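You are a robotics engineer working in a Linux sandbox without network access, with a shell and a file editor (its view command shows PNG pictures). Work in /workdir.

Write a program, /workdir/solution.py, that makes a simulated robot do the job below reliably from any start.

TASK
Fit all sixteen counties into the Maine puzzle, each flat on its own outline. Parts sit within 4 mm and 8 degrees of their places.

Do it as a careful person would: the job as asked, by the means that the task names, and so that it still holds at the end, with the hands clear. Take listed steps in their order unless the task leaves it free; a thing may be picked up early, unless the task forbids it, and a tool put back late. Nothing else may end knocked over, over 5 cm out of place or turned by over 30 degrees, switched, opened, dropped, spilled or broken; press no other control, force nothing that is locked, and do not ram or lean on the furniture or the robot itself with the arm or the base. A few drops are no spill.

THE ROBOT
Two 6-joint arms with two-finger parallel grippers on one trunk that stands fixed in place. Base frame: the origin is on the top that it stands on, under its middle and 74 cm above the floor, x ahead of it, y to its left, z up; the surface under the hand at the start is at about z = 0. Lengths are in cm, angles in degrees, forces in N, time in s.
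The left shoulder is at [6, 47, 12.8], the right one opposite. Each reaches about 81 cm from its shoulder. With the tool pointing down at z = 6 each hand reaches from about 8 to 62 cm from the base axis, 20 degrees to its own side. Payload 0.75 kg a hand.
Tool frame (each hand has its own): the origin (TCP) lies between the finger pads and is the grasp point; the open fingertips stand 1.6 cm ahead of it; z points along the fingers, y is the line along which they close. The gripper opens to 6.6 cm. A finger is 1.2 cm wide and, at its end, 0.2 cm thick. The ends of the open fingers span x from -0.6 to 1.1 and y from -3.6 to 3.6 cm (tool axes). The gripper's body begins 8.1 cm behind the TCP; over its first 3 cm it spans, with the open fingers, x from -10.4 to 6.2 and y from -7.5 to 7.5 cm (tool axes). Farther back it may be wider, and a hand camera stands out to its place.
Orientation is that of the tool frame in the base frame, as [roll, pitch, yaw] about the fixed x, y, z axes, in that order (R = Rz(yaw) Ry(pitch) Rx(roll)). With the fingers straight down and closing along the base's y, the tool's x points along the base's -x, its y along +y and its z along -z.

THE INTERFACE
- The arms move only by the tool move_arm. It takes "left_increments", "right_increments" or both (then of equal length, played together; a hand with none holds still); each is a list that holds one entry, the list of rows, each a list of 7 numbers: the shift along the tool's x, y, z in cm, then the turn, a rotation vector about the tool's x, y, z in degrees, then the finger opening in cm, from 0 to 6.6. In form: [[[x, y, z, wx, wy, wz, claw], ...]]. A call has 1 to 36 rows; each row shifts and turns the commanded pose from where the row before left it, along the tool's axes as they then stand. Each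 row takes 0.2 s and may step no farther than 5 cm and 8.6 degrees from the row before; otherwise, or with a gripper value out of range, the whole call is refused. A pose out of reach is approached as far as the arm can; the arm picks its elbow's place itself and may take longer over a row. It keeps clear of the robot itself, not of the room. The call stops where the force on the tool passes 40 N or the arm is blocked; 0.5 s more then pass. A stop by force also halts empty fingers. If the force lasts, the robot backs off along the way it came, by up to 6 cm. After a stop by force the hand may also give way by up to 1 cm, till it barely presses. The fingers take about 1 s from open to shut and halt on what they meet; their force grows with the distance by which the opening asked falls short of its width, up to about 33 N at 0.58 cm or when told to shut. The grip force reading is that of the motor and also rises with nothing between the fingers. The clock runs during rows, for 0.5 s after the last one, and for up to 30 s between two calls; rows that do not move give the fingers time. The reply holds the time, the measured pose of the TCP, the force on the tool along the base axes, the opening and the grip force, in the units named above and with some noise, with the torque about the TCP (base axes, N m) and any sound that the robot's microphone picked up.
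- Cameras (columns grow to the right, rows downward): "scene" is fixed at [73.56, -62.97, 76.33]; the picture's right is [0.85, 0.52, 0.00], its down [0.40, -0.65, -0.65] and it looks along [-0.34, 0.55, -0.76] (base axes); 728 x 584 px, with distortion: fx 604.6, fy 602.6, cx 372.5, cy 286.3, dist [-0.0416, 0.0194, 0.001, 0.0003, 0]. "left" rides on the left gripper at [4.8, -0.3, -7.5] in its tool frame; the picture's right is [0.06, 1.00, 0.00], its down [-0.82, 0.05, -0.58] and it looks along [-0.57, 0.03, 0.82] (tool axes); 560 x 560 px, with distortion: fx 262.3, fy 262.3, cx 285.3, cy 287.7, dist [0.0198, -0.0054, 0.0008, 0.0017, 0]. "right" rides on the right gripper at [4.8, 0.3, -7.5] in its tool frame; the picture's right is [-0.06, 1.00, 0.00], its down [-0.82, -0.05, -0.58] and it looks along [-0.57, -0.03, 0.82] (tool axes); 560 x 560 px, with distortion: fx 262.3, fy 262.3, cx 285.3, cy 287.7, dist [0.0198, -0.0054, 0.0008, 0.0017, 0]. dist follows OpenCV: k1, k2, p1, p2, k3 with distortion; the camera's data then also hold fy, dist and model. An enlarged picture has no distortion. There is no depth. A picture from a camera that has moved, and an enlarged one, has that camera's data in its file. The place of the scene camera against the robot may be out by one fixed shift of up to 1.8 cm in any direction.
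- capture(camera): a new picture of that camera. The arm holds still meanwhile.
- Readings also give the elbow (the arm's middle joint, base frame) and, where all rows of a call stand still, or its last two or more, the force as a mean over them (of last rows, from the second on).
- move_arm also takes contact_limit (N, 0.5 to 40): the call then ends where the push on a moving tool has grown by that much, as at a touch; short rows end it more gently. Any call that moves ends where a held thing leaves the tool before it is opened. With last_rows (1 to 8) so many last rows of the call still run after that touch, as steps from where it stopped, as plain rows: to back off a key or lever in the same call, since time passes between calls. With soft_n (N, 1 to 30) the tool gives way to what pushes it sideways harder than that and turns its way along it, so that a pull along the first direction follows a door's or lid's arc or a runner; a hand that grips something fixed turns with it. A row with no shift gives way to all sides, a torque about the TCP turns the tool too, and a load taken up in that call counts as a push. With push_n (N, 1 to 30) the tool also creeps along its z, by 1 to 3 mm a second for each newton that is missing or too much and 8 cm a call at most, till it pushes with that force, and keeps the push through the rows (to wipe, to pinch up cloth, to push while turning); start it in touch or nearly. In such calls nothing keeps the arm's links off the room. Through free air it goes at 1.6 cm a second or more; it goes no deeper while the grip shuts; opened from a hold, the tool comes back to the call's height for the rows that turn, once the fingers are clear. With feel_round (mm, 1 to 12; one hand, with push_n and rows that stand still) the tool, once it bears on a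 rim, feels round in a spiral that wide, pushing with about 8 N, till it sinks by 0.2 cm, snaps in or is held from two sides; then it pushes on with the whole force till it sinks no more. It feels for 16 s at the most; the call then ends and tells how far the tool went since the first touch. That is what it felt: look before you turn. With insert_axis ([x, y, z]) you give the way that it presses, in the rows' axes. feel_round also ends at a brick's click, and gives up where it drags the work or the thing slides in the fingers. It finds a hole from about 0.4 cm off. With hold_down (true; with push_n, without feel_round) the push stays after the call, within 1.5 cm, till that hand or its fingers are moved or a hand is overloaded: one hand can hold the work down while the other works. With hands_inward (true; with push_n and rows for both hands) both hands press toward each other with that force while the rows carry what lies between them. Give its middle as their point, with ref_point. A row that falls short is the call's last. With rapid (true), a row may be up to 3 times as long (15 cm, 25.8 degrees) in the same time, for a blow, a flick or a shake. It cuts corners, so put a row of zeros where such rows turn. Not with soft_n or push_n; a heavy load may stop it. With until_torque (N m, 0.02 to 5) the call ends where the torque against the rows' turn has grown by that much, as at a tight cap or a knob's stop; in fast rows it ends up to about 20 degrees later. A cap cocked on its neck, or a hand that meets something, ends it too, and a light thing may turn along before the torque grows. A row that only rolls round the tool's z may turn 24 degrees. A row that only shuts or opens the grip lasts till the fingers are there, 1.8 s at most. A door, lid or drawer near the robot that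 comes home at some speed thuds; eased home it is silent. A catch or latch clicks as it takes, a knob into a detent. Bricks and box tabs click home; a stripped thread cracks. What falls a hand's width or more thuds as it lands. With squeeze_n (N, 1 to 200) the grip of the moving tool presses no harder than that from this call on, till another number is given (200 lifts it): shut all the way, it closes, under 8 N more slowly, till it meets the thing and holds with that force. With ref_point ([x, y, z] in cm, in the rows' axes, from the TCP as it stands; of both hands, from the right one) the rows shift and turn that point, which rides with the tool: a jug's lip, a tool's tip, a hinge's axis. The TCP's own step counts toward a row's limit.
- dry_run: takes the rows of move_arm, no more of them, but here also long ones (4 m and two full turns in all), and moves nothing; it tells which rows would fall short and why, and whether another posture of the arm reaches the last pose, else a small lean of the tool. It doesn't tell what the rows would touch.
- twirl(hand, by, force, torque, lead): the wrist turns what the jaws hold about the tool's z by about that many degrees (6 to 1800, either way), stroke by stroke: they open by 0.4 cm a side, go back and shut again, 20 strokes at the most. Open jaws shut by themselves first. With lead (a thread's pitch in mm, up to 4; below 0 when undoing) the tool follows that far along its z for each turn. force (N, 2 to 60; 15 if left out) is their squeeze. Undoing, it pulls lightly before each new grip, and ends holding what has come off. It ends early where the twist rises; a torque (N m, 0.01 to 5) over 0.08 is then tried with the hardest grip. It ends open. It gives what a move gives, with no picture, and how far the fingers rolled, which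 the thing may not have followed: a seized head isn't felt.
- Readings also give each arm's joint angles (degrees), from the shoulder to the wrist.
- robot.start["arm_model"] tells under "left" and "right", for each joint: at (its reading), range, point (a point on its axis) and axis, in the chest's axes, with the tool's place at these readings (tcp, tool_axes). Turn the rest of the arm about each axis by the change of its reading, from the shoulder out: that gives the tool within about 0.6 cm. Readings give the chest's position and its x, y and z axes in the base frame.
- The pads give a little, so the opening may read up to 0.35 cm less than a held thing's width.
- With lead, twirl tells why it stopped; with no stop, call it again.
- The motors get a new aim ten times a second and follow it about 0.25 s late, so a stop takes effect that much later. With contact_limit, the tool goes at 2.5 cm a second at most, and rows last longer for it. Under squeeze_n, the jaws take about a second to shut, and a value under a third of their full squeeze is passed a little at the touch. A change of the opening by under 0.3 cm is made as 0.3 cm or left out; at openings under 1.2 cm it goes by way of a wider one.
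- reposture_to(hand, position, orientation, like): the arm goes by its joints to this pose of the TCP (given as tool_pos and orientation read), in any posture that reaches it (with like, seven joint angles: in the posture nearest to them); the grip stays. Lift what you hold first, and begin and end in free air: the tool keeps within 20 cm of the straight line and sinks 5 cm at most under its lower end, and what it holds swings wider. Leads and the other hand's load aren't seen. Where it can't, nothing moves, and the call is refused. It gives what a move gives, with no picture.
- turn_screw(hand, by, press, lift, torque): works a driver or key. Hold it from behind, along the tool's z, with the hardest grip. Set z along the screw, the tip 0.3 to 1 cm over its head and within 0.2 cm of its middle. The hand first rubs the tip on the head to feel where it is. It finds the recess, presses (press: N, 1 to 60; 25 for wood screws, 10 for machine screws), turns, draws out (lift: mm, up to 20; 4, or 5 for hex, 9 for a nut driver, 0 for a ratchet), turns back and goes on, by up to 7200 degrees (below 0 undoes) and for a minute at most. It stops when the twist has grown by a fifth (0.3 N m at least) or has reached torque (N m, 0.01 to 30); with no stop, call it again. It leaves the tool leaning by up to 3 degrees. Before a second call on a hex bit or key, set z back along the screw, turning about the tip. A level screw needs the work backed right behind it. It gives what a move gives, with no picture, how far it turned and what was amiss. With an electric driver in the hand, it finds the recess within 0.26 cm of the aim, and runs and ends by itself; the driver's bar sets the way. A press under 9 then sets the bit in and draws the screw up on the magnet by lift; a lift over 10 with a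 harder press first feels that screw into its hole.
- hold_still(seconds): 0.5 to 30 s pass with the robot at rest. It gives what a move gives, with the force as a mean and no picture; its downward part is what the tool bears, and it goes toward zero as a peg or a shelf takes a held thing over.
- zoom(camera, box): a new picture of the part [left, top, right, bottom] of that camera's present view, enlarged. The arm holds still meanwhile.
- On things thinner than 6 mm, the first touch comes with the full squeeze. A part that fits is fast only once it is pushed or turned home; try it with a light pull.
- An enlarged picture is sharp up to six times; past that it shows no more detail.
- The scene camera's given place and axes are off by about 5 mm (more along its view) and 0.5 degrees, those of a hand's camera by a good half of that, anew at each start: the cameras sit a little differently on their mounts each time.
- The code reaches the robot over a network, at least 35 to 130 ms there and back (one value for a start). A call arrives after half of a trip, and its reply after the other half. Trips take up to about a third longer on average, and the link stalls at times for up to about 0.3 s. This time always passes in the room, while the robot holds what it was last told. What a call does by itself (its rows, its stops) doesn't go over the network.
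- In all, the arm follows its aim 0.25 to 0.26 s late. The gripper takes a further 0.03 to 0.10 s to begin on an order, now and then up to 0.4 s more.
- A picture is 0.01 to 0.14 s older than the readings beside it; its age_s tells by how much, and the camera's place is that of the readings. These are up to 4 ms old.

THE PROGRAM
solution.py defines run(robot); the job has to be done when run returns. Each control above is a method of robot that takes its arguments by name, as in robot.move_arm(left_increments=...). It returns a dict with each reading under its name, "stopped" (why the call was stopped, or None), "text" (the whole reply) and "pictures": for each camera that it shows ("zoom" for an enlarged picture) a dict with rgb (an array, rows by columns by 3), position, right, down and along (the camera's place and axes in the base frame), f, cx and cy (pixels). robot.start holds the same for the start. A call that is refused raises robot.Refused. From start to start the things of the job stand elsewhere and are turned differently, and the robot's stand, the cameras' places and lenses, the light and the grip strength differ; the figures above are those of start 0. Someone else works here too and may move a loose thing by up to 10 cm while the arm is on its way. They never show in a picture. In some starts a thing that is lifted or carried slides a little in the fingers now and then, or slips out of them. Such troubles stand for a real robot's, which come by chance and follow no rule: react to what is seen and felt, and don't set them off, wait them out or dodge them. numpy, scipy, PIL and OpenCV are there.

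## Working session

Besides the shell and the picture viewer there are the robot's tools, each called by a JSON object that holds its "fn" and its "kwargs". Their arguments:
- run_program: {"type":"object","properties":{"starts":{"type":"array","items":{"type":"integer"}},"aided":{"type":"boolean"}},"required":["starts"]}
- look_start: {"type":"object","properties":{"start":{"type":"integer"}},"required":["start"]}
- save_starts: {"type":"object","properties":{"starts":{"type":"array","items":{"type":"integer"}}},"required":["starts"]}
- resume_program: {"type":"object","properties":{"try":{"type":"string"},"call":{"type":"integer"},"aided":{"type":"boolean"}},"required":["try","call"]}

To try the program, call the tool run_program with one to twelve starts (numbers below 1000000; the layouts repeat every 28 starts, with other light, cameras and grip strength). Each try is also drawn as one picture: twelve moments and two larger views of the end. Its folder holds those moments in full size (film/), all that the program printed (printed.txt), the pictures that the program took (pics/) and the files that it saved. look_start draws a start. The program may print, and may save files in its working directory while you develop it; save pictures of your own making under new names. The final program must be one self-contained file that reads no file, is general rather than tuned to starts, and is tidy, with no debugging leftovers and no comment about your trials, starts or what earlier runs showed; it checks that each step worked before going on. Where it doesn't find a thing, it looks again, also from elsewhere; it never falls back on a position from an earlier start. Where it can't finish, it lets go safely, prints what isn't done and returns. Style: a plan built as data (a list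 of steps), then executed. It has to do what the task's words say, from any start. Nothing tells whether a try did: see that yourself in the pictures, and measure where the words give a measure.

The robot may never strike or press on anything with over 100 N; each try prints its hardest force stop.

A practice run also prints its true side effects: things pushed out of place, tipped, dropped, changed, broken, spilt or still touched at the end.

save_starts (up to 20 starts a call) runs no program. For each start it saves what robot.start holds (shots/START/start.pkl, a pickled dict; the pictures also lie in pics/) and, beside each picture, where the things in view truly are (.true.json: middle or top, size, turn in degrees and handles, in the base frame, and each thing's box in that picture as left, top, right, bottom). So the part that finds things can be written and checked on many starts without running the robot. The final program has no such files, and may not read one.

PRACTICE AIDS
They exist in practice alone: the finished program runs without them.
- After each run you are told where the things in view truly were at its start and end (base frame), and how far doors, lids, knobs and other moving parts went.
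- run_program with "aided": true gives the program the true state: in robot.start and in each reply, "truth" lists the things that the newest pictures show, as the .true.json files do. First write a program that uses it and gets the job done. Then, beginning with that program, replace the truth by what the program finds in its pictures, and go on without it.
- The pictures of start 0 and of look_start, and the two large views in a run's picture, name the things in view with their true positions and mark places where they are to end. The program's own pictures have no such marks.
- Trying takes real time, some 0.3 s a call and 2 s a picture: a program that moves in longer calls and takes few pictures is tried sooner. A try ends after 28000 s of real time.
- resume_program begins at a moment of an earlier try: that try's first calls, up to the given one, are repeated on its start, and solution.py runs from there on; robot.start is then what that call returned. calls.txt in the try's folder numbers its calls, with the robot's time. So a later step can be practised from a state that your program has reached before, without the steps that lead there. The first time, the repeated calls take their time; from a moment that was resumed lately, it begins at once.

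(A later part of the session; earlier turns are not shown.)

{"fn": "run_program", "kwargs": {"starts": [7]}}

```text
start 7: the program ran to its end; ended at 37 s after 18 calls; force stops 0; side effects: none; picture: runs/020_start7/film.png
truly, at the start (base frame, cm): puzzle frame middle [44.5, 2.0, 1.3], turned 90.0 degrees; aroostook piece middle [52.8, -27.0, 1.9], turned 76.0 degrees; somerset piece middle [48.4, 39.3, 1.9], turned 62.0 degrees; piscataquis piece middle [28.2, -20.6, 1.9], turned -117.0 degrees; penobscot piece middle [44.0, 22.6, 1.9], turned 100.0 degrees; washington piece middle [30.1, -31.9, 1.9], turned -92.0 degrees; oxford piece middle [37.0, 31.4, 1.9], turned 93.0 degrees; franklin piece middle [47.1, -38.0, 1.9], turned 64.0 degrees; hancock piece middle [26.3, 33.8, 1.7], turned -107.0 degrees; kennebec piece middle [57.6, -34.9, 1.9], turned 55.0 degrees; waldo piece middle [17.8, 30.6, 1.3], turned -168.0 degrees; cumberland piece middle [40.8, -21.3, 1.9], turned 163.0 degrees; york piece middle [58.4, 24.3, 1.9], turned 94.0 degrees; androscoggin piece middle [55.7, -15.4, 1.9], turned 122.0 degrees; lincoln piece middle [59.3, 18.4, 1.9], turned -32.0 degrees; sagadahoc piece middle [39.9, -29.7, 1.9], turned 11.0 degrees
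truly, at the end (base frame, cm): puzzle frame middle [44.5, 2.0, 1.3], turned 90.0 degrees; aroostook piece middle [52.8, -27.0, 1.9], turned 76.0 degrees; somerset piece middle [48.4, 39.3, 1.9], turned 62.0 degrees; piscataquis piece middle [28.2, -20.6, 1.9], turned -117.0 degrees; penobscot piece middle [44.0, 22.6, 1.9], turned 100.0 degrees; washington piece middle [30.1, -31.9, 1.9], turned -92.0 degrees; oxford piece middle [37.0, 31.4, 1.9], turned 93.0 degrees; franklin piece middle [47.1, -38.0, 1.9], turned 64.0 degrees; hancock piece middle [26.3, 33.8, 1.7], turned -107.0 degrees; kennebec piece middle [57.6, -34.9, 1.9], turned 55.0 degrees; waldo piece middle [17.8, 30.6, 1.3], turned -168.0 degrees; cumberland piece middle [40.8, -21.3, 1.9], turned 163.0 degrees; york piece middle [58.4, 24.3, 1.9], turned 94.0 degrees; androscoggin piece middle [55.7, -15.4, 1.9], turned 122.0 degrees; lincoln piece middle [59.3, 18.4, 1.9], turned -32.0 degrees; sagadahoc piece middle [39.9, -29.7, 1.9], turned 11.0 degrees
7 150.3] q [ 40.   40.9  46.2   0.   54.4 149.9] read-FK [-0.04 -0.05  0.02] chest [-0.01, 0.02, 12.8] elbow [-0.01 -0.04  0.05]
park aim [ 62.4 -35.7 124.9  -0.1  75.1  -0.3] q [ 62.3 -35.3 125.1  -0.2  75.1   0. ] read-FK [ 0.02 -0.03  0.03] chest [-0.01, 0.02, 12.8] elbow [-0.02 -0.1  -0.04]
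75 aim [ 75.3  21.7  89.2 -31.1  55.8 -97.3] q [ 75.   22.4  90.3 -31.1  55.7 -96.6] read-FK [-0.05  0.02  0.07] chest [-0.01, 0.02, 12.8] elbow [-0.   -0.02  0.04]
80 aim [ 80.3  20.1  89.2 -30.8  56.1 -97.3] q [ 80.2  21.8  90.2 -30.8  56.1 -97.1] read-FK [-0.04 -0.01  0.02] chest [-0.01, 0.02, 12.8] elbow [-0.03 -0.08 -0.01]
85 aim [ 85.3  21.7  89.2 -31.1  55.8 -96.7] q [ 85.2  22.1  90.  -31.   55.3 -96.7] read-FK [ 0.01 -0.05  0.05] chest [-0.01, 0.02, 12.8] elbow [-0.01 -0.09  0.06]
89 aim [ 89.3  21.7  89.2 -31.1  56.2 -97.3] q [ 89.4  22.2  90.  -31.1  55.9 -96.8] read-FK [ 0.02 -0.03  0.06] chest [-0.01, 0.02, 12.8] elbow [0.02 0.   0.  ]
clock: 29.8
left_tool_pos: [16.83, 26.83, 21.22]
left_orientation: [180.0, 14.1, 118.7]
left_wrist_force: [3.5, -3.5, 4.1]
left_wrist_torque: [0.06, 0.06, 0.04]
left_width: 6.6
left_grip_force: 0.1
left_joint angles: [61.9, -34.3, 0.0, 125.0, -0.2, 75.2, 0.5]
left_elbow: [0.42, 57.6, 40.9]
right_tool_pos: [15.09, 2.57, 9.66]
right_orientation: [-175.1, -29.4, 19.9]
right_wrist_force: [-1.2, -3.1, 0.2]
right_wrist_torque: [-0.03, -0.05, -0.1]
right_width: 6.6
right_grip_force: 0.0
right_joint angles: [89.4, 22.2, 0.0, 90.0, -31.1, 55.9, -96.8]
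right_elbow: [6.2, -30.11, 38.31]
right joints allow a turn about the tool's z of: [0.0, -70.0]
chest position: [-0.01, 0.02, 12.8]
chest axes: [[1.0, 0.0, 0.0], [0.0, 1.0, 0.0], [0.0, 0.0, 1.0]]
park aim [ 61.5 -35.7 124.9   0.1  75.2   0.3] q [ 61.9 -34.7 124.8   0.   75.1   0. ] read-FK [-0.02 -0.02  0.  ] chest [-0.01, 0.02, 12.8] elbow [ 0.03 -0.01  0.03]
clock: 34.8
left_tool_pos: [16.83, 26.83, 21.22]
left_orientation: [180.0, 14.1, 118.7]
left_wrist_force: [1.8, -2.4, 2.7]
left_wrist_torque: [0.0, 0.11, 0.12]
left_width: 6.6
left_grip_force: 0.1
left_joint angles: [61.9, -34.3, 0.0, 125.0, -0.2, 75.2, 0.5]
left_elbow: [0.42, 57.6, 40.9]
right_tool
sync aim [ 61.9 -34.7 124.8   0.   75.1   0. ] q [ 61.9 -34.6 124.9   0.1  75.1  -0.1] read-FK [ 0.   -0.05  0.01] chest [-0.01, 0.02, 12.8] elbow [ 0.01 -0.05  0.01]
park aim [ 62.3 -35.7 124.9  -0.1  74.8   0.3] q [ 62.  -34.9 124.9  -0.1  75.1   0.1] read-FK [-0.03 -0.03  0.01] chest [-0.01, 0.02, 12.8] elbow [-0.04 -0.1  -0.04]
```

```bash
cd /workdir; head -8 runs/020_start7/printed.txt | cut -c1-200; sed -n '/^\[11[6-9]\]\|^\[12[0-9]\]\|^\[13[0-4]\]/p' runs/019_start7/log.txt | cut -c1-150 | head -20; python3 - <<'EOF'
from lib import *
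D,cam,cal=pickle.load(open('runs/019_start7/drives.pkl','rb'))
for n,h,q0,path,aim,q,free,load,b,ub in D:
    if h=='right' and 28<n<140: print(n,'to',path[-1].round(1),'aim-q',(aim-q).round(1),'bias',b.round(1),len(path))
EOF
```

```text
45 aim [ 39.6  41.1  44.2   0.1  54.8 150.3] q [ 39.7  41.9  45.1   0.2  55.2 149.8] read-FK [-0.03  0.    0.08] chest [-0.01, 0.02, 12.8] elbow [-0.05 -0.07  0.08]
35 aim [ 40.4  46.1  34.2  -0.2  54.8 150.3] q [ 40.1  46.8  35.3   0.1  55.1 149.9] read-FK [-0.05 -0.01  0.13] chest [-0.01, 0.02, 12.8] elbow [-0.07 -0.02  0.04]
30 aim [ 39.6  48.6  29.2  -0.2  54.8 150.3] q [ 39.9  48.9  30.9   0.1  54.4 149.9] read-FK [ 0.01 -0.1  -0.01] chest [-0.01, 0.02, 12.8] elbow [ 0.03 -0.03  0.02]
26 aim [ 40.4  50.6  25.   -0.2  55.3 150.3] q [ 40.   51.6  25.3   0.2  55.8 150. ] read-FK [-0.05 -0.04  0.08] chest [-0.01, 0.02, 12.8] elbow [-0.06 -0.02  0.06]
22 aim [ 39.7  52.5  21.2  -0.2  54.7 150.3] q [ 40.   53.3  21.8  -0.2  55.3 150. ] read-FK [-0.01 -0.03  0.02] chest [-0.01, 0.02, 12.8] elbow [ 0.03  0.04 -0.01]
26 aim [ 40.4  48.5  25.9   0.2  54.7 149.7] q [ 40.3  51.2  25.5   0.   55.4 150. ] read-FK [-0.01 -0.05  0.1 ] chest [-0.01, 0.02, 12.8] elbow [-0.01 -0.07  0.08]
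35 aim [ 39.6  44.1  35.    0.1  54.7 149.7] q [ 39.9  46.7  34.6   0.1  55.1 149.9] read-FK [-0.07  0.04  0.03] chest [-0.01, 0.02, 12.8] elbow [-0.   -0.03 -0.02]
45 aim [ 40.4  39.1  45.   -0.1  54.7 150.3] q [ 40.   40.9  46.2   0.   54.4 149.9] read-FK [-0.04 -0.05  0.02] chest [-0.01, 0.02, 12.8] elbow [-0.01 -0.04  0.05]
[116] identify Waldo left (116, 1.0, array([ 28.78,  26.76,  -0.25, 101.96,   2.09]))  <30>
[116] STEP survey True 167 
[116] ===== York 0 left lean 10 cost 4.6 [ 0. 28. 0. 0. 0.] 
[118] identify York left (61, 0.69, array([ 22.01, -13.65,   0.82,   3.35,   2.73]))  <31>
[121] resight York 83 0.89 [-2.22 1.74 0.92 -0.04 0.02 -0. ] doubt [1.97 1.4 0.47 0.02 0.02 0.04]  <32>
[123] at grasp [ 0.36 -0.17 -0.22 -0.02 0.07 -0.12] 
[124] width 0.94 
[127] resight York 29 0.51 [-1.71 2.16 -0.32 -0.04 0.07 0.02] doubt [2.72 2.34 0.69 0.04 0.06 0.2 ]  <33>
[131] ===== York 1 right lean 28 cost 1.7 False 
[134] identify York right (92, 0.92, array([ 0.08, 28.03,  0.07, -0.29,  3.31]))  <34>
29 to [ 64.9  45.4  49.6   0.8  78.3 -31. ] aim-q [ 0.3 -0.5 -1.2 -0.   0.1 -0.5] bias [-0.1 -0.1 -0.5  0.1 -0.  -0.2] 16
32 to [41.8  5.3 97.9  0.9 60.2 19. ] aim-q [ 0.1 -1.5 -0.1 -0.2 -0.2  0.6] bias [ 0.4  0.  -0.1 -0.3 -0.1  0.3] 6
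35 to [ 62. -35. 125.   0.  75.   0.] aim-q [ 0.5 -0.6 -0.4 -0.2  0.3 -0.4] bias [ 0.2  0.1 -0.4 -0.1  0.1 -0.1] 4
84 to [25.  0. 80.  0. 85.  0.] aim-q [-0.  -0.1 -1.6  0.   0.1  0.3] bias [ 0.3  0.  -0.8  0.1 -0.   0.6] 4
90 to [ 62. -35. 125.   0.  75.   0.] aim-q [ 0.3 -0.4 -0.2 -0.1 -0.1 -0.3] bias [-0.1  0.3 -0.2 -0.2  0.  -0.6] 4
94 to [48. 10. 68.  0. 85.  0.] aim-q [-0.1 -0.2 -1.  -0.  -0.3 -0.1] bias [ 0.2 -0.1 -0.3  0.1 -0.4  0.2] 5
99 to [ 62. -35. 125.   0.  75.   0.] aim-q [ 0.2 -0.6 -0.1  0.   0.  -0.3] bias [-0.2  0.  -0.  -0.1  0.2 -0.6] 5
103 to [ 0.  5. 75.  0. 85.  0.] aim-q [-0.1 -0.2 -1.3  0.   0.1  0.3] bias [ 0.3 -0.1 -0.5  0.2 -0.   0.6] 6
107 to [ 62. -35. 125.   0.  75.   0.] aim-q [ 0.3 -0.5 -0.2 -0.2  0.  -0.1] bias [-0.   0.1 -0.2 -0.3  0.2 -0.4] 6
111 to [ 55. -25. 105.   0. 100.  90.] aim-q [-0.2 -0.2 -1.  -0.1  0.   0.3] bias [ 0.2 -0.3 -0.3  0.  -0.1  0. ] 8
113 to [ 62. -35. 125.   0.  75.   0.] aim-q [ 0.3 -0.7 -0.2 -0.2 -0.1 -0.1] bias [-0.1 -0.  -0.2 -0.3  0.1  0.2] 8
133 to [ 88.9  25.5  89.9 -30.5  56.2 -96.5] aim-q [ 1.   0.9 -1.6 -1.  -0.7 -2.5] bias [ 0.6  1.1 -0.9 -0.8 -0.6 -2.2] 9
135 to [ 89.3  26.   94.1 -34.3  50.2 -90.3] aim-q [ 1.4  1.5  3.3 -4.9 -6.8  4.1] bias [ 1.1  1.9  3.3 -4.8 -6.7  3.9] 1
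136 to [ 88.8  27.   91.3 -31.2  53.4 -93.5] aim-q [ 1.   1.6  3.  -4.3 -6.4  3.6] bias [ 0.7  1.8  3.  -4.1 -6.2  3.3] 1
137 to [ 88.4  25.4  93.1 -30.3  51.2 -95.1] aim-q [ 0.8  0.1  4.1 -4.2 -6.8  3.3] bias [ 0.4  0.4  4.  -4.1 -6.7  3. ] 1
138 to [ 88.3  27.1  90.6 -29.3  53.9 -96. ] aim-q [ 1.   1.7  2.7 -3.8 -6.3  2.9] bias [ 0.7  1.9  2.7 -3.7 -6.2  2.7] 1
139 to [ 87.9  25.4  92.7 -28.8  51.2 -96.7] aim-q [ 0.8  0.3  4.  -4.2 -7.   3.2] bias [ 0.5  0.5  4.  -4.1 -6.9  2.9] 1
```

```bash
cd /workdir && ls && wc -l src/*.py && cat src/p1_model.py | cut -c1-220
```

```text
G.npy
__pycache__
allv.pkl
ba.py
ba2.py
cols.pkl
dev.py
dev_solution.py
digest.py
kin1.py
kin2.py
kin3.py
kin_006_start12_left.pkl
kin_006_start12_right.pkl
kin_006_start4_left.pkl
kin_006_start4_right.pkl
lag1.py
lib.py
model0.py
model1.py
pics
plot.py
rec.py
rect.py
runs
shots
show.py
snap.py
solution.py
src
src_v1
start0
t1.py
t10.py
t11.py
t12.py
t13.py
t14.py
t15.py
t16.py
t17.py
t2.py
t3.py
t4.py
t5.py
t6.py
t7.py
t8.py
t9.py
tips.py
view
views.pkl
views2.pkl
views3.pkl
  194 src/p1_model.py
  310 src/p2_vision.py
  325 src/p3_arm.py
   71 src/p4_plan.py
  387 src/p5_job.py
 1287 total
"""Fits the sixteen counties into the Maine puzzle.

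Poses are 4x4 matrices. The world's origin lies on the table under the middle of the frame as it is first seen,
x points to the map's east, y to its north, z up. Lengths are in cm, angles in degrees.
"""
import copy
import functools
import itertools

import cv2
import numpy as np
from scipy.ndimage import gaussian_filter1d
from scipy.optimize import least_squares
from scipy.spatial import ConvexHull
from scipy.spatial.transform import Rotation

# ---------------------------------------------------------------------------------------------- geometry

UP = np.array([0.0, 0.0, 1.0])


def rot(axis, degrees):
    c, s = np.cos(np.radians(degrees)), np.sin(np.radians(degrees))
    return np.array({"x": [[1, 0, 0], [0, c, -s], [0, s, c]],
                     "y": [[c, 0, s], [0, 1, 0], [-s, 0, c]],
                     "z": [[c, -s, 0], [s, c, 0], [0, 0, 1]]}[axis], float)


def from_rotvec(vector):
    return cv2.Rodrigues(np.radians(np.asarray(vector, float)))[0]


def to_rotvec(matrix):
    return Rotation.from_matrix(matrix[:3, :3]).as_rotvec(degrees=True)


def pose(rotation=np.eye(3), position=(0, 0, 0)):
    result = np.eye(4)
    result[:3, :3], result[:3, 3] = rotation, position
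    return result


def flat_pose(x, y, z, yaw):
    return pose(rot("z", yaw), (x, y, z))


def inverse(T):
    return pose(T[:3, :3].T, -T[:3, :3].T @ T[:3, 3])


def apply(T, points):
    return np.asarray(points, float) @ T[:3, :3].T + T[:3, 3]


def shifted(T, shift):
    return pose(T[:3, :3], T[:3, 3] + shift)


def lifted(T, height):
    return shifted(T, height * UP)


def stepped(T, step):
    """T turned by step[:3] and shifted by step[3:], both in its own axes."""
    return T @ pose(from_rotvec(step[:3]), step[3:])


def step_between(A, B):
    change = inverse(A) @ B
    return np.r_[to_rotvec(change), change[:3, 3]]


def yaw_of(T):
    return np.degrees(np.arctan2(T[1, 0] - T[0, 1], T[0, 0] + T[1, 1]))


def tilt_of(T):
    return np.degrees(np.arccos(np.clip(T[2, 2], -1, 1)))


def wrapped(angle):
    return (angle + 180) % 360 - 180


def unit(vectors):
    return vectors / (np.linalg.norm(vectors, axis=-1, keepdims=True) + 1e-12)


def at_height(points, z):
    return np.c_[points, np.full(len(points), z, float)]


def outward_normals(polygon):
    along = unit(np.roll(polygon, -1, 0) - polygon)
    return np.c_[along[:, 1], -along[:, 0]]


def grown(polygon, margin):
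    after = outward_normals(polygon)
    before = np.roll(after, 1, 0)
    return polygon + margin * (after + before) / (1 + (after * before).sum(1))[:, None]


def area_and_centroid(polygon):
    following = np.roll(polygon, -1, 0)
    cross = polygon[:, 0] * following[:, 1] - polygon[:, 1] * following[:, 0]
    return cross.sum() / 2, ((polygon + following) * cross[:, None]).sum(0) / (3 * cross.sum())


def counterclockwise(polygon):
    return polygon if area_and_centroid(polygon)[0] > 0 else polygon[::-1]


def signed_distance(polygon, points):
    """Distance of each point from the polygon's outline, negative inside."""
    side = np.roll(polygon, -1, 0) - polygon
    offset = points[..., None, :2] - polygon
    share = np.clip((offset * side).sum(-1) / (side ** 2).sum(-1), 0, 1)
    distance = np.linalg.norm(offset - share[..., None] * side, axis=-1).min(-1)
    straddles = (offset[..., 1] < 0) != (offset[..., 1] < side[:, 1])
    to_the_left = offset[..., 0] < offset[..., 1] * side[:, 0] / (side[:, 1] + 1e-12)
    return np.where((straddles & to_the_left).sum(-1) % 2 == 1, -distance, distance)


def sample_segments(starts, ends, spacing, margin):
    """Points along the segments, and the direction of the segment at each."""
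    points, directions = [], []
    for start, end in zip(starts, ends):
        length = np.linalg.norm(end - start)
        count = max(1, int(round((length - 2 * margin) / spacing)))
        places = margin + (np.arange(count) + 0.5) / count * (length - 2 * margin)
        points.append(start + places[:, None] * unit(end - start))
        directions.append(np.tile(unit(end - start), (count, 1)))
    return np.vstack(points), np.vstack(directions)


def sample_outline(polygon, spacing, margin):
    return sample_segments(polygon, np.roll(polygon, -1, 0), spacing, margin)


# -------------------------------------------------------------------------------------------- the puzzle

MAT_TOP, FLOOR, FRAME_TOP = 0.6, 1.35, 1.9
MAT_HALF = np.array([44.0, 16.75])
THICKNESS, KNOB_TOP, KNOB_RADIUS = 0.72, 2.6, 0.55

# Corners of the map: the first 31 run round the state, the others lie where counties meet.
CORNERS = 0.095 * np.array([
    [-13, -4, -3, 5, 39, 65, 66, 84, 83, 98, 111, 85, 61, 39, 21, 17, 20, -1, -26, -51, -71, -91, -108, -108,
     -111, -95, -87, -76, -69, -57, -54, -39, 7, 7, 30, 31, 55, 61, 45, 35, 17, -13, -16, 11, 5, -31, -39, -19,
     -53, -61, -73, -89, -78, -57, -49, -28, -21, -6, -81, -55, -91, 57],
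    [161, 159, 147, 140, 153, 132, 33, 25, 3, -4, -27, -49, -61, -73, -57, -69, -95, -107, -119, -123, -135,
     -161, -135, -104, 4, 5, 25, 37, 61, 89, 105, 93, 93, 79, 79, 19, 25, 5, -1, -29, -39, -33, -11, -3, 35,
     -13, 39, -39, -39, -1, 4, -35, -53, -53, -85, -85, -67, -71, -85, -97, -109, -21]]).T
COUNTIES = {
    "Aroostook": ("pink", [30, 0, 1, 2, 3, 4, 5, 6, 36, 35, 34, 33, 32, 31, 29]),
    "Piscataquis": ("teal", [31, 32, 33, 44, 43, 42, 45, 46]),
    "Somerset": ("red", [29, 31, 46, 45, 42, 41, 47, 48, 49, 50, 26, 27, 28]),
    "Penobscot": ("yellow", [33, 34, 35, 36, 37, 38, 39, 40, 41, 42, 43, 44]),
    "Washington": ("orange", [36, 6, 7, 8, 9, 10, 11, 12, 61, 38, 37]),
    "Hancock": ("green", [38, 61, 12, 13, 14, 40, 39]),
    "Waldo": ("pink", [41, 40, 14, 15, 57, 56, 47]),
    "Knox": ("purple", [57, 15, 16, 17]),
    "Lincoln": ("orange", [56, 57, 17, 18, 55]),
    "Sagadahoc": ("green", [54, 55, 18, 19, 59]),
    "Kennebec": ("yellow", [48, 47, 56, 55, 54, 53]),
    "Androscoggin": ("orange", [52, 53, 54, 59, 58]),
    "Cumberland": ("pink", [58, 59, 19, 20, 60]),
    "York": ("yellow", [23, 60, 20, 21, 22]),
    "Oxford": ("green", [24, 25, 51, 52, 58, 60, 23]),
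    "Franklin": ("purple", [25, 26, 50, 49, 48, 53, 52, 51]),
}
RIM = grown(counterclockwise(CORNERS[:31]), 0.06)
FRAME = np.array([[-12.5, -16.5], [12.5, -16.5], [12.5, 16.5], [-12.5, 16.5]])
MAT = FRAME / FRAME[2] * MAT_HALF
BORDERS = np.array(sorted({tuple(sorted(pair)) for _, ring in COUNTIES.values()
                           for pair in zip(ring, ring[1:] + ring[:1]) if max(pair) > 30}))


class Piece:
    """A county. Its own origin lies on its underside, below the knob."""

    def __init__(self, name):
        self.name = name
        self.colour, ring = COUNTIES[name]
        outline = grown(counterclockwise(CORNERS[ring]), -0.045)
        self.area, knob = area_and_centroid(outline)
        self.outline = outline - knob
        self.radius = np.linalg.norm(self.outline, axis=1).max()
        self.home = flat_pose(*knob, FLOOR, 0)
        self.pose = None

    def footprint(self, T=None):
        return apply(self.pose if T is None else T, at_height(self.outline, 0))[:, :2]
```

```bash
cd /workdir && cat src/p2_vision.py
```

```text
# ------------------------------------------------------------------------------------------------ vision

# Lowest hue, highest hue and least saturation of each paint.
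PAINTS = {"pink": (-42, 12, 0.13), "red": (-9, 13, 0.40), "orange": (12, 33, 0.42), "yellow": (38, 66, 0.38),
          "green": (90, 158, 0.20), "teal": (155, 188, 0.28), "purple": (245, 315, 0.15), "blue": (175, 225, 0.10)}
FINE = (0.18, 0.12, 0.08)


def ramp(value, width):
    return np.clip(value / width + 0.5, 0, 1)


def paint_likeness(rgb, colour, fading=1.0):
    """How surely each pixel shows that paint, in light or in shade, from 0 to 1."""
    low, high, pale = PAINTS[colour]
    hsv = cv2.cvtColor(np.float32(rgb).reshape(-1, 1, 3), cv2.COLOR_RGB2HSV).reshape(np.shape(rgb))
    hue_margin = (high - low) / 2 - np.abs(wrapped(hsv[..., 0] - (high + low) / 2))
    return (ramp(hue_margin, 4) * ramp(hsv[..., 1] - fading * pale, 0.06)
            * ramp(hsv[..., 2] - (90 if colour == "blue" else 25), 20))


def painted(colour):
    """A likeness that takes in every face with that paint."""
    return lambda rgb, deep: paint_likeness(rgb, colour)


def same_face(colour):
    """A likeness that keeps to one face with that paint; brightness counts less than tint."""
    def likeness(rgb, deep):
        ratio = np.log((rgb + 20) / (deep + 20))
        brightness = ratio.mean(-1)
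        tint = np.linalg.norm(ratio - brightness[..., None], axis=-1)
        return (paint_likeness(deep, colour, 0.6) > 0.3) / (1 + (brightness / 0.25) ** 2 + (tint / 0.12) ** 2)

    return likeness


class View:
    """An undistorted picture and the pose of its camera (x right, y down, z along the view)."""

    def __init__(self, picture, camera_pose, gains):
        self.image = np.float32(picture["rgb"]) * np.float32(gains)
        self.focal, self.centre = picture["f"], np.array([picture["cx"], picture["cy"]])
        self.pose = camera_pose
        self.size = np.array(self.image.shape[1::-1])
        self.hidden = np.zeros(self.image.shape[:2], np.uint8)

    @property
    def eye(self):
        return self.pose[:3, 3]

    def project(self, points):
        local = (points - self.eye) @ self.pose[:3, :3]
        return self.focal * local[..., :2] / np.maximum(local[..., 2:], 0.5) + self.centre

    def scale(self, point):
        """Pixels to a centimetre at that point."""
        return self.focal / max((point - self.eye) @ self.pose[:3, 2], 5.0)

    def colours(self, pixels):
        return cv2.remap(self.image, np.float32(pixels), None, cv2.INTER_LINEAR, borderMode=cv2.BORDER_REPLICATE)

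    def shows(self, pixels):
        return cv2.remap(self.hidden, np.float32(pixels), None, cv2.INTER_NEAREST, borderValue=1) == 0

    def typical_colour(self, points, colour=None):
        """The median colour at the points in view; with a colour, at those that show this paint."""
        pixels = self.project(points)[None]
        found = self.colours(pixels)[self.shows(pixels)]
        if colour and len(found):
            found = found[paint_likeness(found, colour) > 0.5]
        return np.median(found, 0) if len(found) >= 5 else None

    def without(self, solids=(), plates=()):
        """This view less what the convex solids and the flat polygons cover."""
        view = copy.copy(self)
        view.hidden = self.hidden.copy()
        for shapes, outline_of in ((solids, cv2.convexHull), (plates, np.asarray)):
            for corners in shapes:
                corners = corners[(corners - self.eye) @ self.pose[:3, 2] > 0.5]
                if len(corners) > 2:
                    cv2.fillPoly(view.hidden, [outline_of(np.int32(np.round(self.project(corners))))], 1)
        return view

    def without_pieces(self, placed, margin):
        """This view less what the pieces cover, each given with its pose."""
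        return self.without([knob_solid(T, margin) for _, T in placed],
                            [apply(T, at_height(grown(piece.outline, margin), z))
                             for piece, T in placed for z in (0, THICKNESS / 2, THICKNESS)])


def grid_points(low, high, pitch, z):
    x, y = np.meshgrid(np.arange(low[0], high[0], pitch), np.arange(low[1], high[1], pitch))
    return np.dstack([x, y, np.full_like(x, z, float)])


def knob_solid(T, margin=0.08):
    ring = np.array([rot("z", angle)[:2, 0] for angle in range(0, 360, 45)]) * (KNOB_RADIUS + margin)
    return apply(T, np.vstack([at_height(ring, THICKNESS), at_height(ring, KNOB_TOP + margin)]))


def match_edges(view, T, points, directions, reach, likeness):
    """Seeks each edge point of the thing at T within reach of where the picture should show it.

    The thing lies to the left of the directions, and likeness tells its colour from what is beside it, given the
    colour a little way inside; without a likeness the edge is a printed line. Returns the points that were found, their pixels and the edge's
    normals there, and how many points were in view.
    """
    world = apply(T, points)
    pixels = view.project(world)
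    if len(points) == 0 or not view.shows(pixels[None]).any():
        return np.zeros((0, 3)), np.zeros((0, 2)), np.zeros((0, 2)), 0
    seen = view.shows(pixels[None])[0]
    points, directions, world, pixels = points[seen], directions[seen], world[seen], pixels[seen]
    along = unit(view.project(world + 0.01 * directions @ T[:3, :3].T) - pixels)
    normals = np.c_[-along[:, 1], along[:, 0]]
    span = max(2.5, reach * view.scale(np.median(world, 0)))
    pitch = max(0.5, span / 14)
    count = int(span / pitch) + 7
    offsets = np.arange(-count, count + 1) * pitch
    scan = pixels[:, None] + offsets[:, None] * normals[:, None]
    profile = np.mean([view.colours(scan + side * along[:, None]) for side in (-1.5, 0, 1.5)], 0)
    inner, outer = np.roll(profile, 5, 1), np.roll(profile, -5, 1)
    if likeness:
        sharpness = np.linalg.norm(gaussian_filter1d(profile, 1.5, axis=1, order=1), axis=2)
        deep = np.median(profile[:, :5], 1)[:, None]
        inside = likeness(inner, deep)
        contrast = np.clip(inside - likeness(outer, deep), 0, 1) * (inside > 0.35)
        score = np.minimum(sharpness / 6, 1 + sharpness / 60) * contrast
    else:
        brightness = profile[..., :2].mean(2)
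        sharpness = gaussian_filter1d(brightness, 2.0, axis=1, order=2) / (brightness.max(1, keepdims=True) + 10)
        on_wood = np.minimum(inner[..., 0] - inner[..., 2], outer[..., 0] - outer[..., 2]) > 8
        score = sharpness * 60 * on_wood
    peak = (sharpness >= np.roll(sharpness, 1, 1)) & (sharpness > np.roll(sharpness, -1, 1))
    open_view = view.shows(scan)
    open_view &= np.roll(open_view, 4, 1) & np.roll(open_view, -4, 1)
    score = score * (peak & open_view & (np.abs(offsets) <= span)) / (1 + 0.5 * (offsets / span) ** 2)
    best = np.clip(score.argmax(1), 1, len(offsets) - 2)
    row = np.arange(len(best))
    before, at, after = (sharpness[row, best + k] for k in (-1, 0, 1))
    offset = offsets[best] + 0.5 * pitch * np.clip((before - after) / (before - 2 * at + after - 1e-9), -1, 1)
    found = score[row, best] > 0.15
    return points[found], (pixels + offset[:, None] * normals)[found], normals[found], int(open_view[:, count].sum())


class Fit:
    """Moves a pose until the edges of a thing lie on those in the pictures.

    The spread (three angles, three lengths) tells how far the pose may stray from the guess, about and along the
    axes of the pivot, which is given in the thing's own coordinates. share is the part of the edges in view that
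    were met, count their number.
    """

    def __init__(self, edges, views, guess, spread, reaches, pivot=np.eye(4)):
        start = moving = guess @ pivot
        back = inverse(pivot)
        prior = np.diag(1 / np.square(spread))
        for reach in reaches:
            matches = [(view, *found) for view in views for found in edges(view, moving @ back, reach)]
            tolerance = max(0.015, reach / 5)
            for _ in range(3):
                slopes, misses, pixel = self.linearise(matches, moving, back)
                spreads = np.maximum(tolerance, 0.4 * pixel)
                weights = 0.2 / (spreads ** 2 + misses ** 2)
                self.information = slopes.T @ (slopes * weights[:, None])
                pull = slopes.T @ (weights * misses) + prior @ step_between(start, moving)
                moving = stepped(moving, -np.linalg.solve(self.information + prior, pull))
        self.pose = moving @ back
        self.count = int((np.abs(misses) < np.maximum(0.045, 1.2 * pixel)).sum())
        self.in_view = sum(match[-1] for match in matches)
        self.share = self.count / max(1, self.in_view)
        self.doubt = np.sqrt(np.diag(np.linalg.inv(self.information + prior)))

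    @staticmethod
    def linearise(matches, moving, back):
        """Each edge point's miss in cm, its slopes against a step of the pose, and the size of a pixel there."""
        slopes, misses, pixel = [np.zeros((0, 6))], [np.zeros(0)], [np.zeros(0)]
        for view, points, pixels, normals, _ in matches:
            points = apply(back, points)
            relative = inverse(view.pose) @ moving
            seen = apply(relative, points)
            depth = np.maximum(seen[:, 2], 0.5)
            ray = seen[:, :2] / depth[:, None]
            gradient = np.c_[normals, -(normals * ray).sum(1)] @ relative[:3, :3]
            slopes.append(np.c_[np.radians(np.cross(points, gradient)), gradient])
            misses.append(((ray - (pixels - view.centre) / view.focal) * normals).sum(1) * depth)
            pixel.append(depth / view.focal)
        return np.vstack(slopes), np.concatenate(misses), np.concatenate(pixel)


def raised(samples, z):
    return at_height(samples[0], z), at_height(samples[1], 0)


FRAME_EDGES = [np.vstack(pair) for pair in zip(raised(sample_outline(RIM[::-1], 0.3, 0.15), FRAME_TOP),
                                               raised(sample_outline(FRAME, 0.6, 0.3), FRAME_TOP))]
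PRINTED_LINES = raised(sample_segments(CORNERS[BORDERS[:, 0]], CORNERS[BORDERS[:, 1]], 0.3, 0.15), FLOOR)
BOARD = grid_points(-MAT_HALF + 2, MAT_HALF - 2, 1.0, 0).reshape(-1, 3)
MAT_SPOTS = BOARD[signed_distance(FRAME, BOARD) > 3] + MAT_TOP * UP


def frame_edges(view, T, reach):
    if reach > 0.2:
        return [match_edges(view, T, *FRAME_EDGES, reach, painted("blue"))]
    return [match_edges(view, T, *FRAME_EDGES, reach, same_face("blue")),
            match_edges(view, T, *PRINTED_LINES, reach, None)]


def locate_camera(views, frame, spread, reaches, edges=frame_edges):
    """Finds the pose of the camera that took the views, by the frame that they show."""
    fit = Fit(edges, views, frame, spread, reaches, pivot=inverse(frame) @ views[0].pose)
    fit.pose = frame @ inverse(fit.pose) @ views[0].pose
    return fit


def spot_frame(view, low, high):
    """The frame's rough pose within that rectangle, by its pattern of blue and wood on grey, and a score."""
    pitch, half = 0.5, 23
    pixels = view.project(grid_points(np.subtract(low, half), np.add(high, half), pitch, FRAME_TOP))
    level = np.log(view.colours(pixels) + 20)
    features = np.dstack([level[..., 2] - level[..., 0], 0.5 * level[..., 1]])
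    cells = grid_points((-half, -half), (half + 0.1, half + 0.1), pitch, 0)
    pattern = np.zeros(cells.shape[:2] + (2,), np.float32)
    pattern[signed_distance(FRAME, cells) < 0] = 0.25, 0.25
    pattern[signed_distance(RIM, cells) < 0] = -0.3, 0.25
    counted = np.float32((np.abs(cells[..., 0]) < 16) & (np.abs(cells[..., 1]) < 16.5))
    best = -1.0, None
    for yaw in range(0, 360, 3):
        turn = cv2.getRotationMatrix2D((half / pitch, half / pitch), -yaw, 1)
        template, mask = (cv2.warpAffine(layer, turn, counted.shape, flags=cv2.INTER_NEAREST)
                          for layer in (pattern, counted))
        scores = np.nan_to_num(cv2.matchTemplate(features, template, cv2.TM_CCOEFF_NORMED, mask=mask), posinf=0)
        _, score, _, place = cv2.minMaxLoc(scores)
        if score > best[0]:
            best = score, flat_pose(*(np.add(low, pitch * np.array(place))), 0, yaw)
    return best[1], best[0]


def piece_edges(piece):
    """The edge finder for the top of a piece."""
    edge = raised(sample_outline(piece.outline, 0.12, 0.1), THICKNESS)

    def edges(view, T, reach):
        view = view.without([knob_solid(T, 0.08 + reach / 3)])
        return [match_edges(view, T, *edge, reach, same_face(piece.colour))]

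    return edges


def puzzle_edges(pieces, frame):
    """The edge finder for the frame together with the pieces that lie in it."""
    def edges(view, T, reach):
        placed = [(piece, T @ inverse(frame) @ piece.pose) for piece in pieces]
        found = frame_edges(view.without_pieces(placed, 0.1 + reach / 2), T, reach)
        for piece, place in placed:
            for points, *rest in piece_edges(piece)(view, place, reach):
                found.append((apply(inverse(T) @ place, points), *rest))
        return found

    return edges


def spot_piece(view, piece, low, high, z, pitch, count):
    """The likeliest poses of the piece in that rectangle at height z, by the shape of the patches of its colour."""
    cells = grid_points(low, high, pitch, z + THICKNESS)
    pixels = view.project(cells)
    shown = view.shows(pixels)
    painted = paint_likeness(view.colours(pixels), piece.colour) * shown
    evidence = np.float32((2 * painted - 1) * shown)
    patches = cv2.morphologyEx(np.uint8(painted > 0.5), cv2.MORPH_OPEN, np.ones((2, 2)))
    _, _, boxes, middles = cv2.connectedComponentsWithStats(patches)
    half = int((piece.radius + 1.5) / pitch)
    found = []
    for (left, top, width, height, area), middle in zip(boxes[1:], middles[1:]):
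        if area * pitch ** 2 < 0.25 * piece.area:
            continue
        sight = view.eye - cells[int(middle[1]), int(middle[0])]
        slant = sight[:2] / max(sight[2], 1.0)
        window = np.pad(evidence, half)[top:top + height + 2 * half, left:left + width + 2 * half]
        for yaw in range(0, 360, 5):
            outline = piece.outline @ rot("z", yaw)[:2, :2].T
            body = np.zeros((2 * half + 1, 2 * half + 1), np.uint8)
            for depth in np.linspace(0, THICKNESS, 4):
                cv2.fillPoly(body, [np.int32(16 * ((outline + depth * slant) / pitch + half))], 1, shift=4)
            ring = cv2.dilate(body, np.ones((3, 3)), iterations=max(2, int(0.3 / pitch))) - body
            band = body - cv2.erode(body, np.ones((3, 3)), iterations=max(2, int(0.4 / pitch)))
            template = np.float32(0.5 * (body / body.sum() + band / band.sum()) - ring / ring.sum())
            knob_end = np.int32(half - slant * (KNOB_TOP - THICKNESS) / pitch)
            cv2.line(template, (half, half), tuple(map(int, knob_end)), 0, max(1, int(2 * KNOB_RADIUS / pitch)))
            scores = cv2.matchTemplate(window, template, cv2.TM_CCORR) / np.abs(template).sum()
            _, score, _, (column, row) = cv2.minMaxLoc(scores)
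            found.append((score, flat_pose(*cells[top + row, left + column, :2], z, yaw)))
    distinct = []
    for score, T in sorted(found, key=lambda item: -item[0]):
        if score > 0.3 and len(distinct) < count and all(
                np.linalg.norm(T[:2, 3] - other[:2, 3]) > 2 or abs(wrapped(yaw_of(T) - yaw_of(other))) > 25
                for other in distinct):
            distinct.append(T)
    return distinct


def recognise(view, piece, around):
    """The best fit of the piece to a patch near that point, or None."""
    margin = piece.radius + 2.5
    fits = [Fit(piece_edges(piece), [view], guess, (5, 5, 10, 1, 1, 0.3), (0.5, 0.35, 0.25) + FINE)
            for guess in spot_piece(view, piece, around[:2] - margin, around[:2] + margin, around[2], 0.1, 4)]
    return max(fits, key=lambda fit: fit.share * (fit.count > 20), default=None)
```

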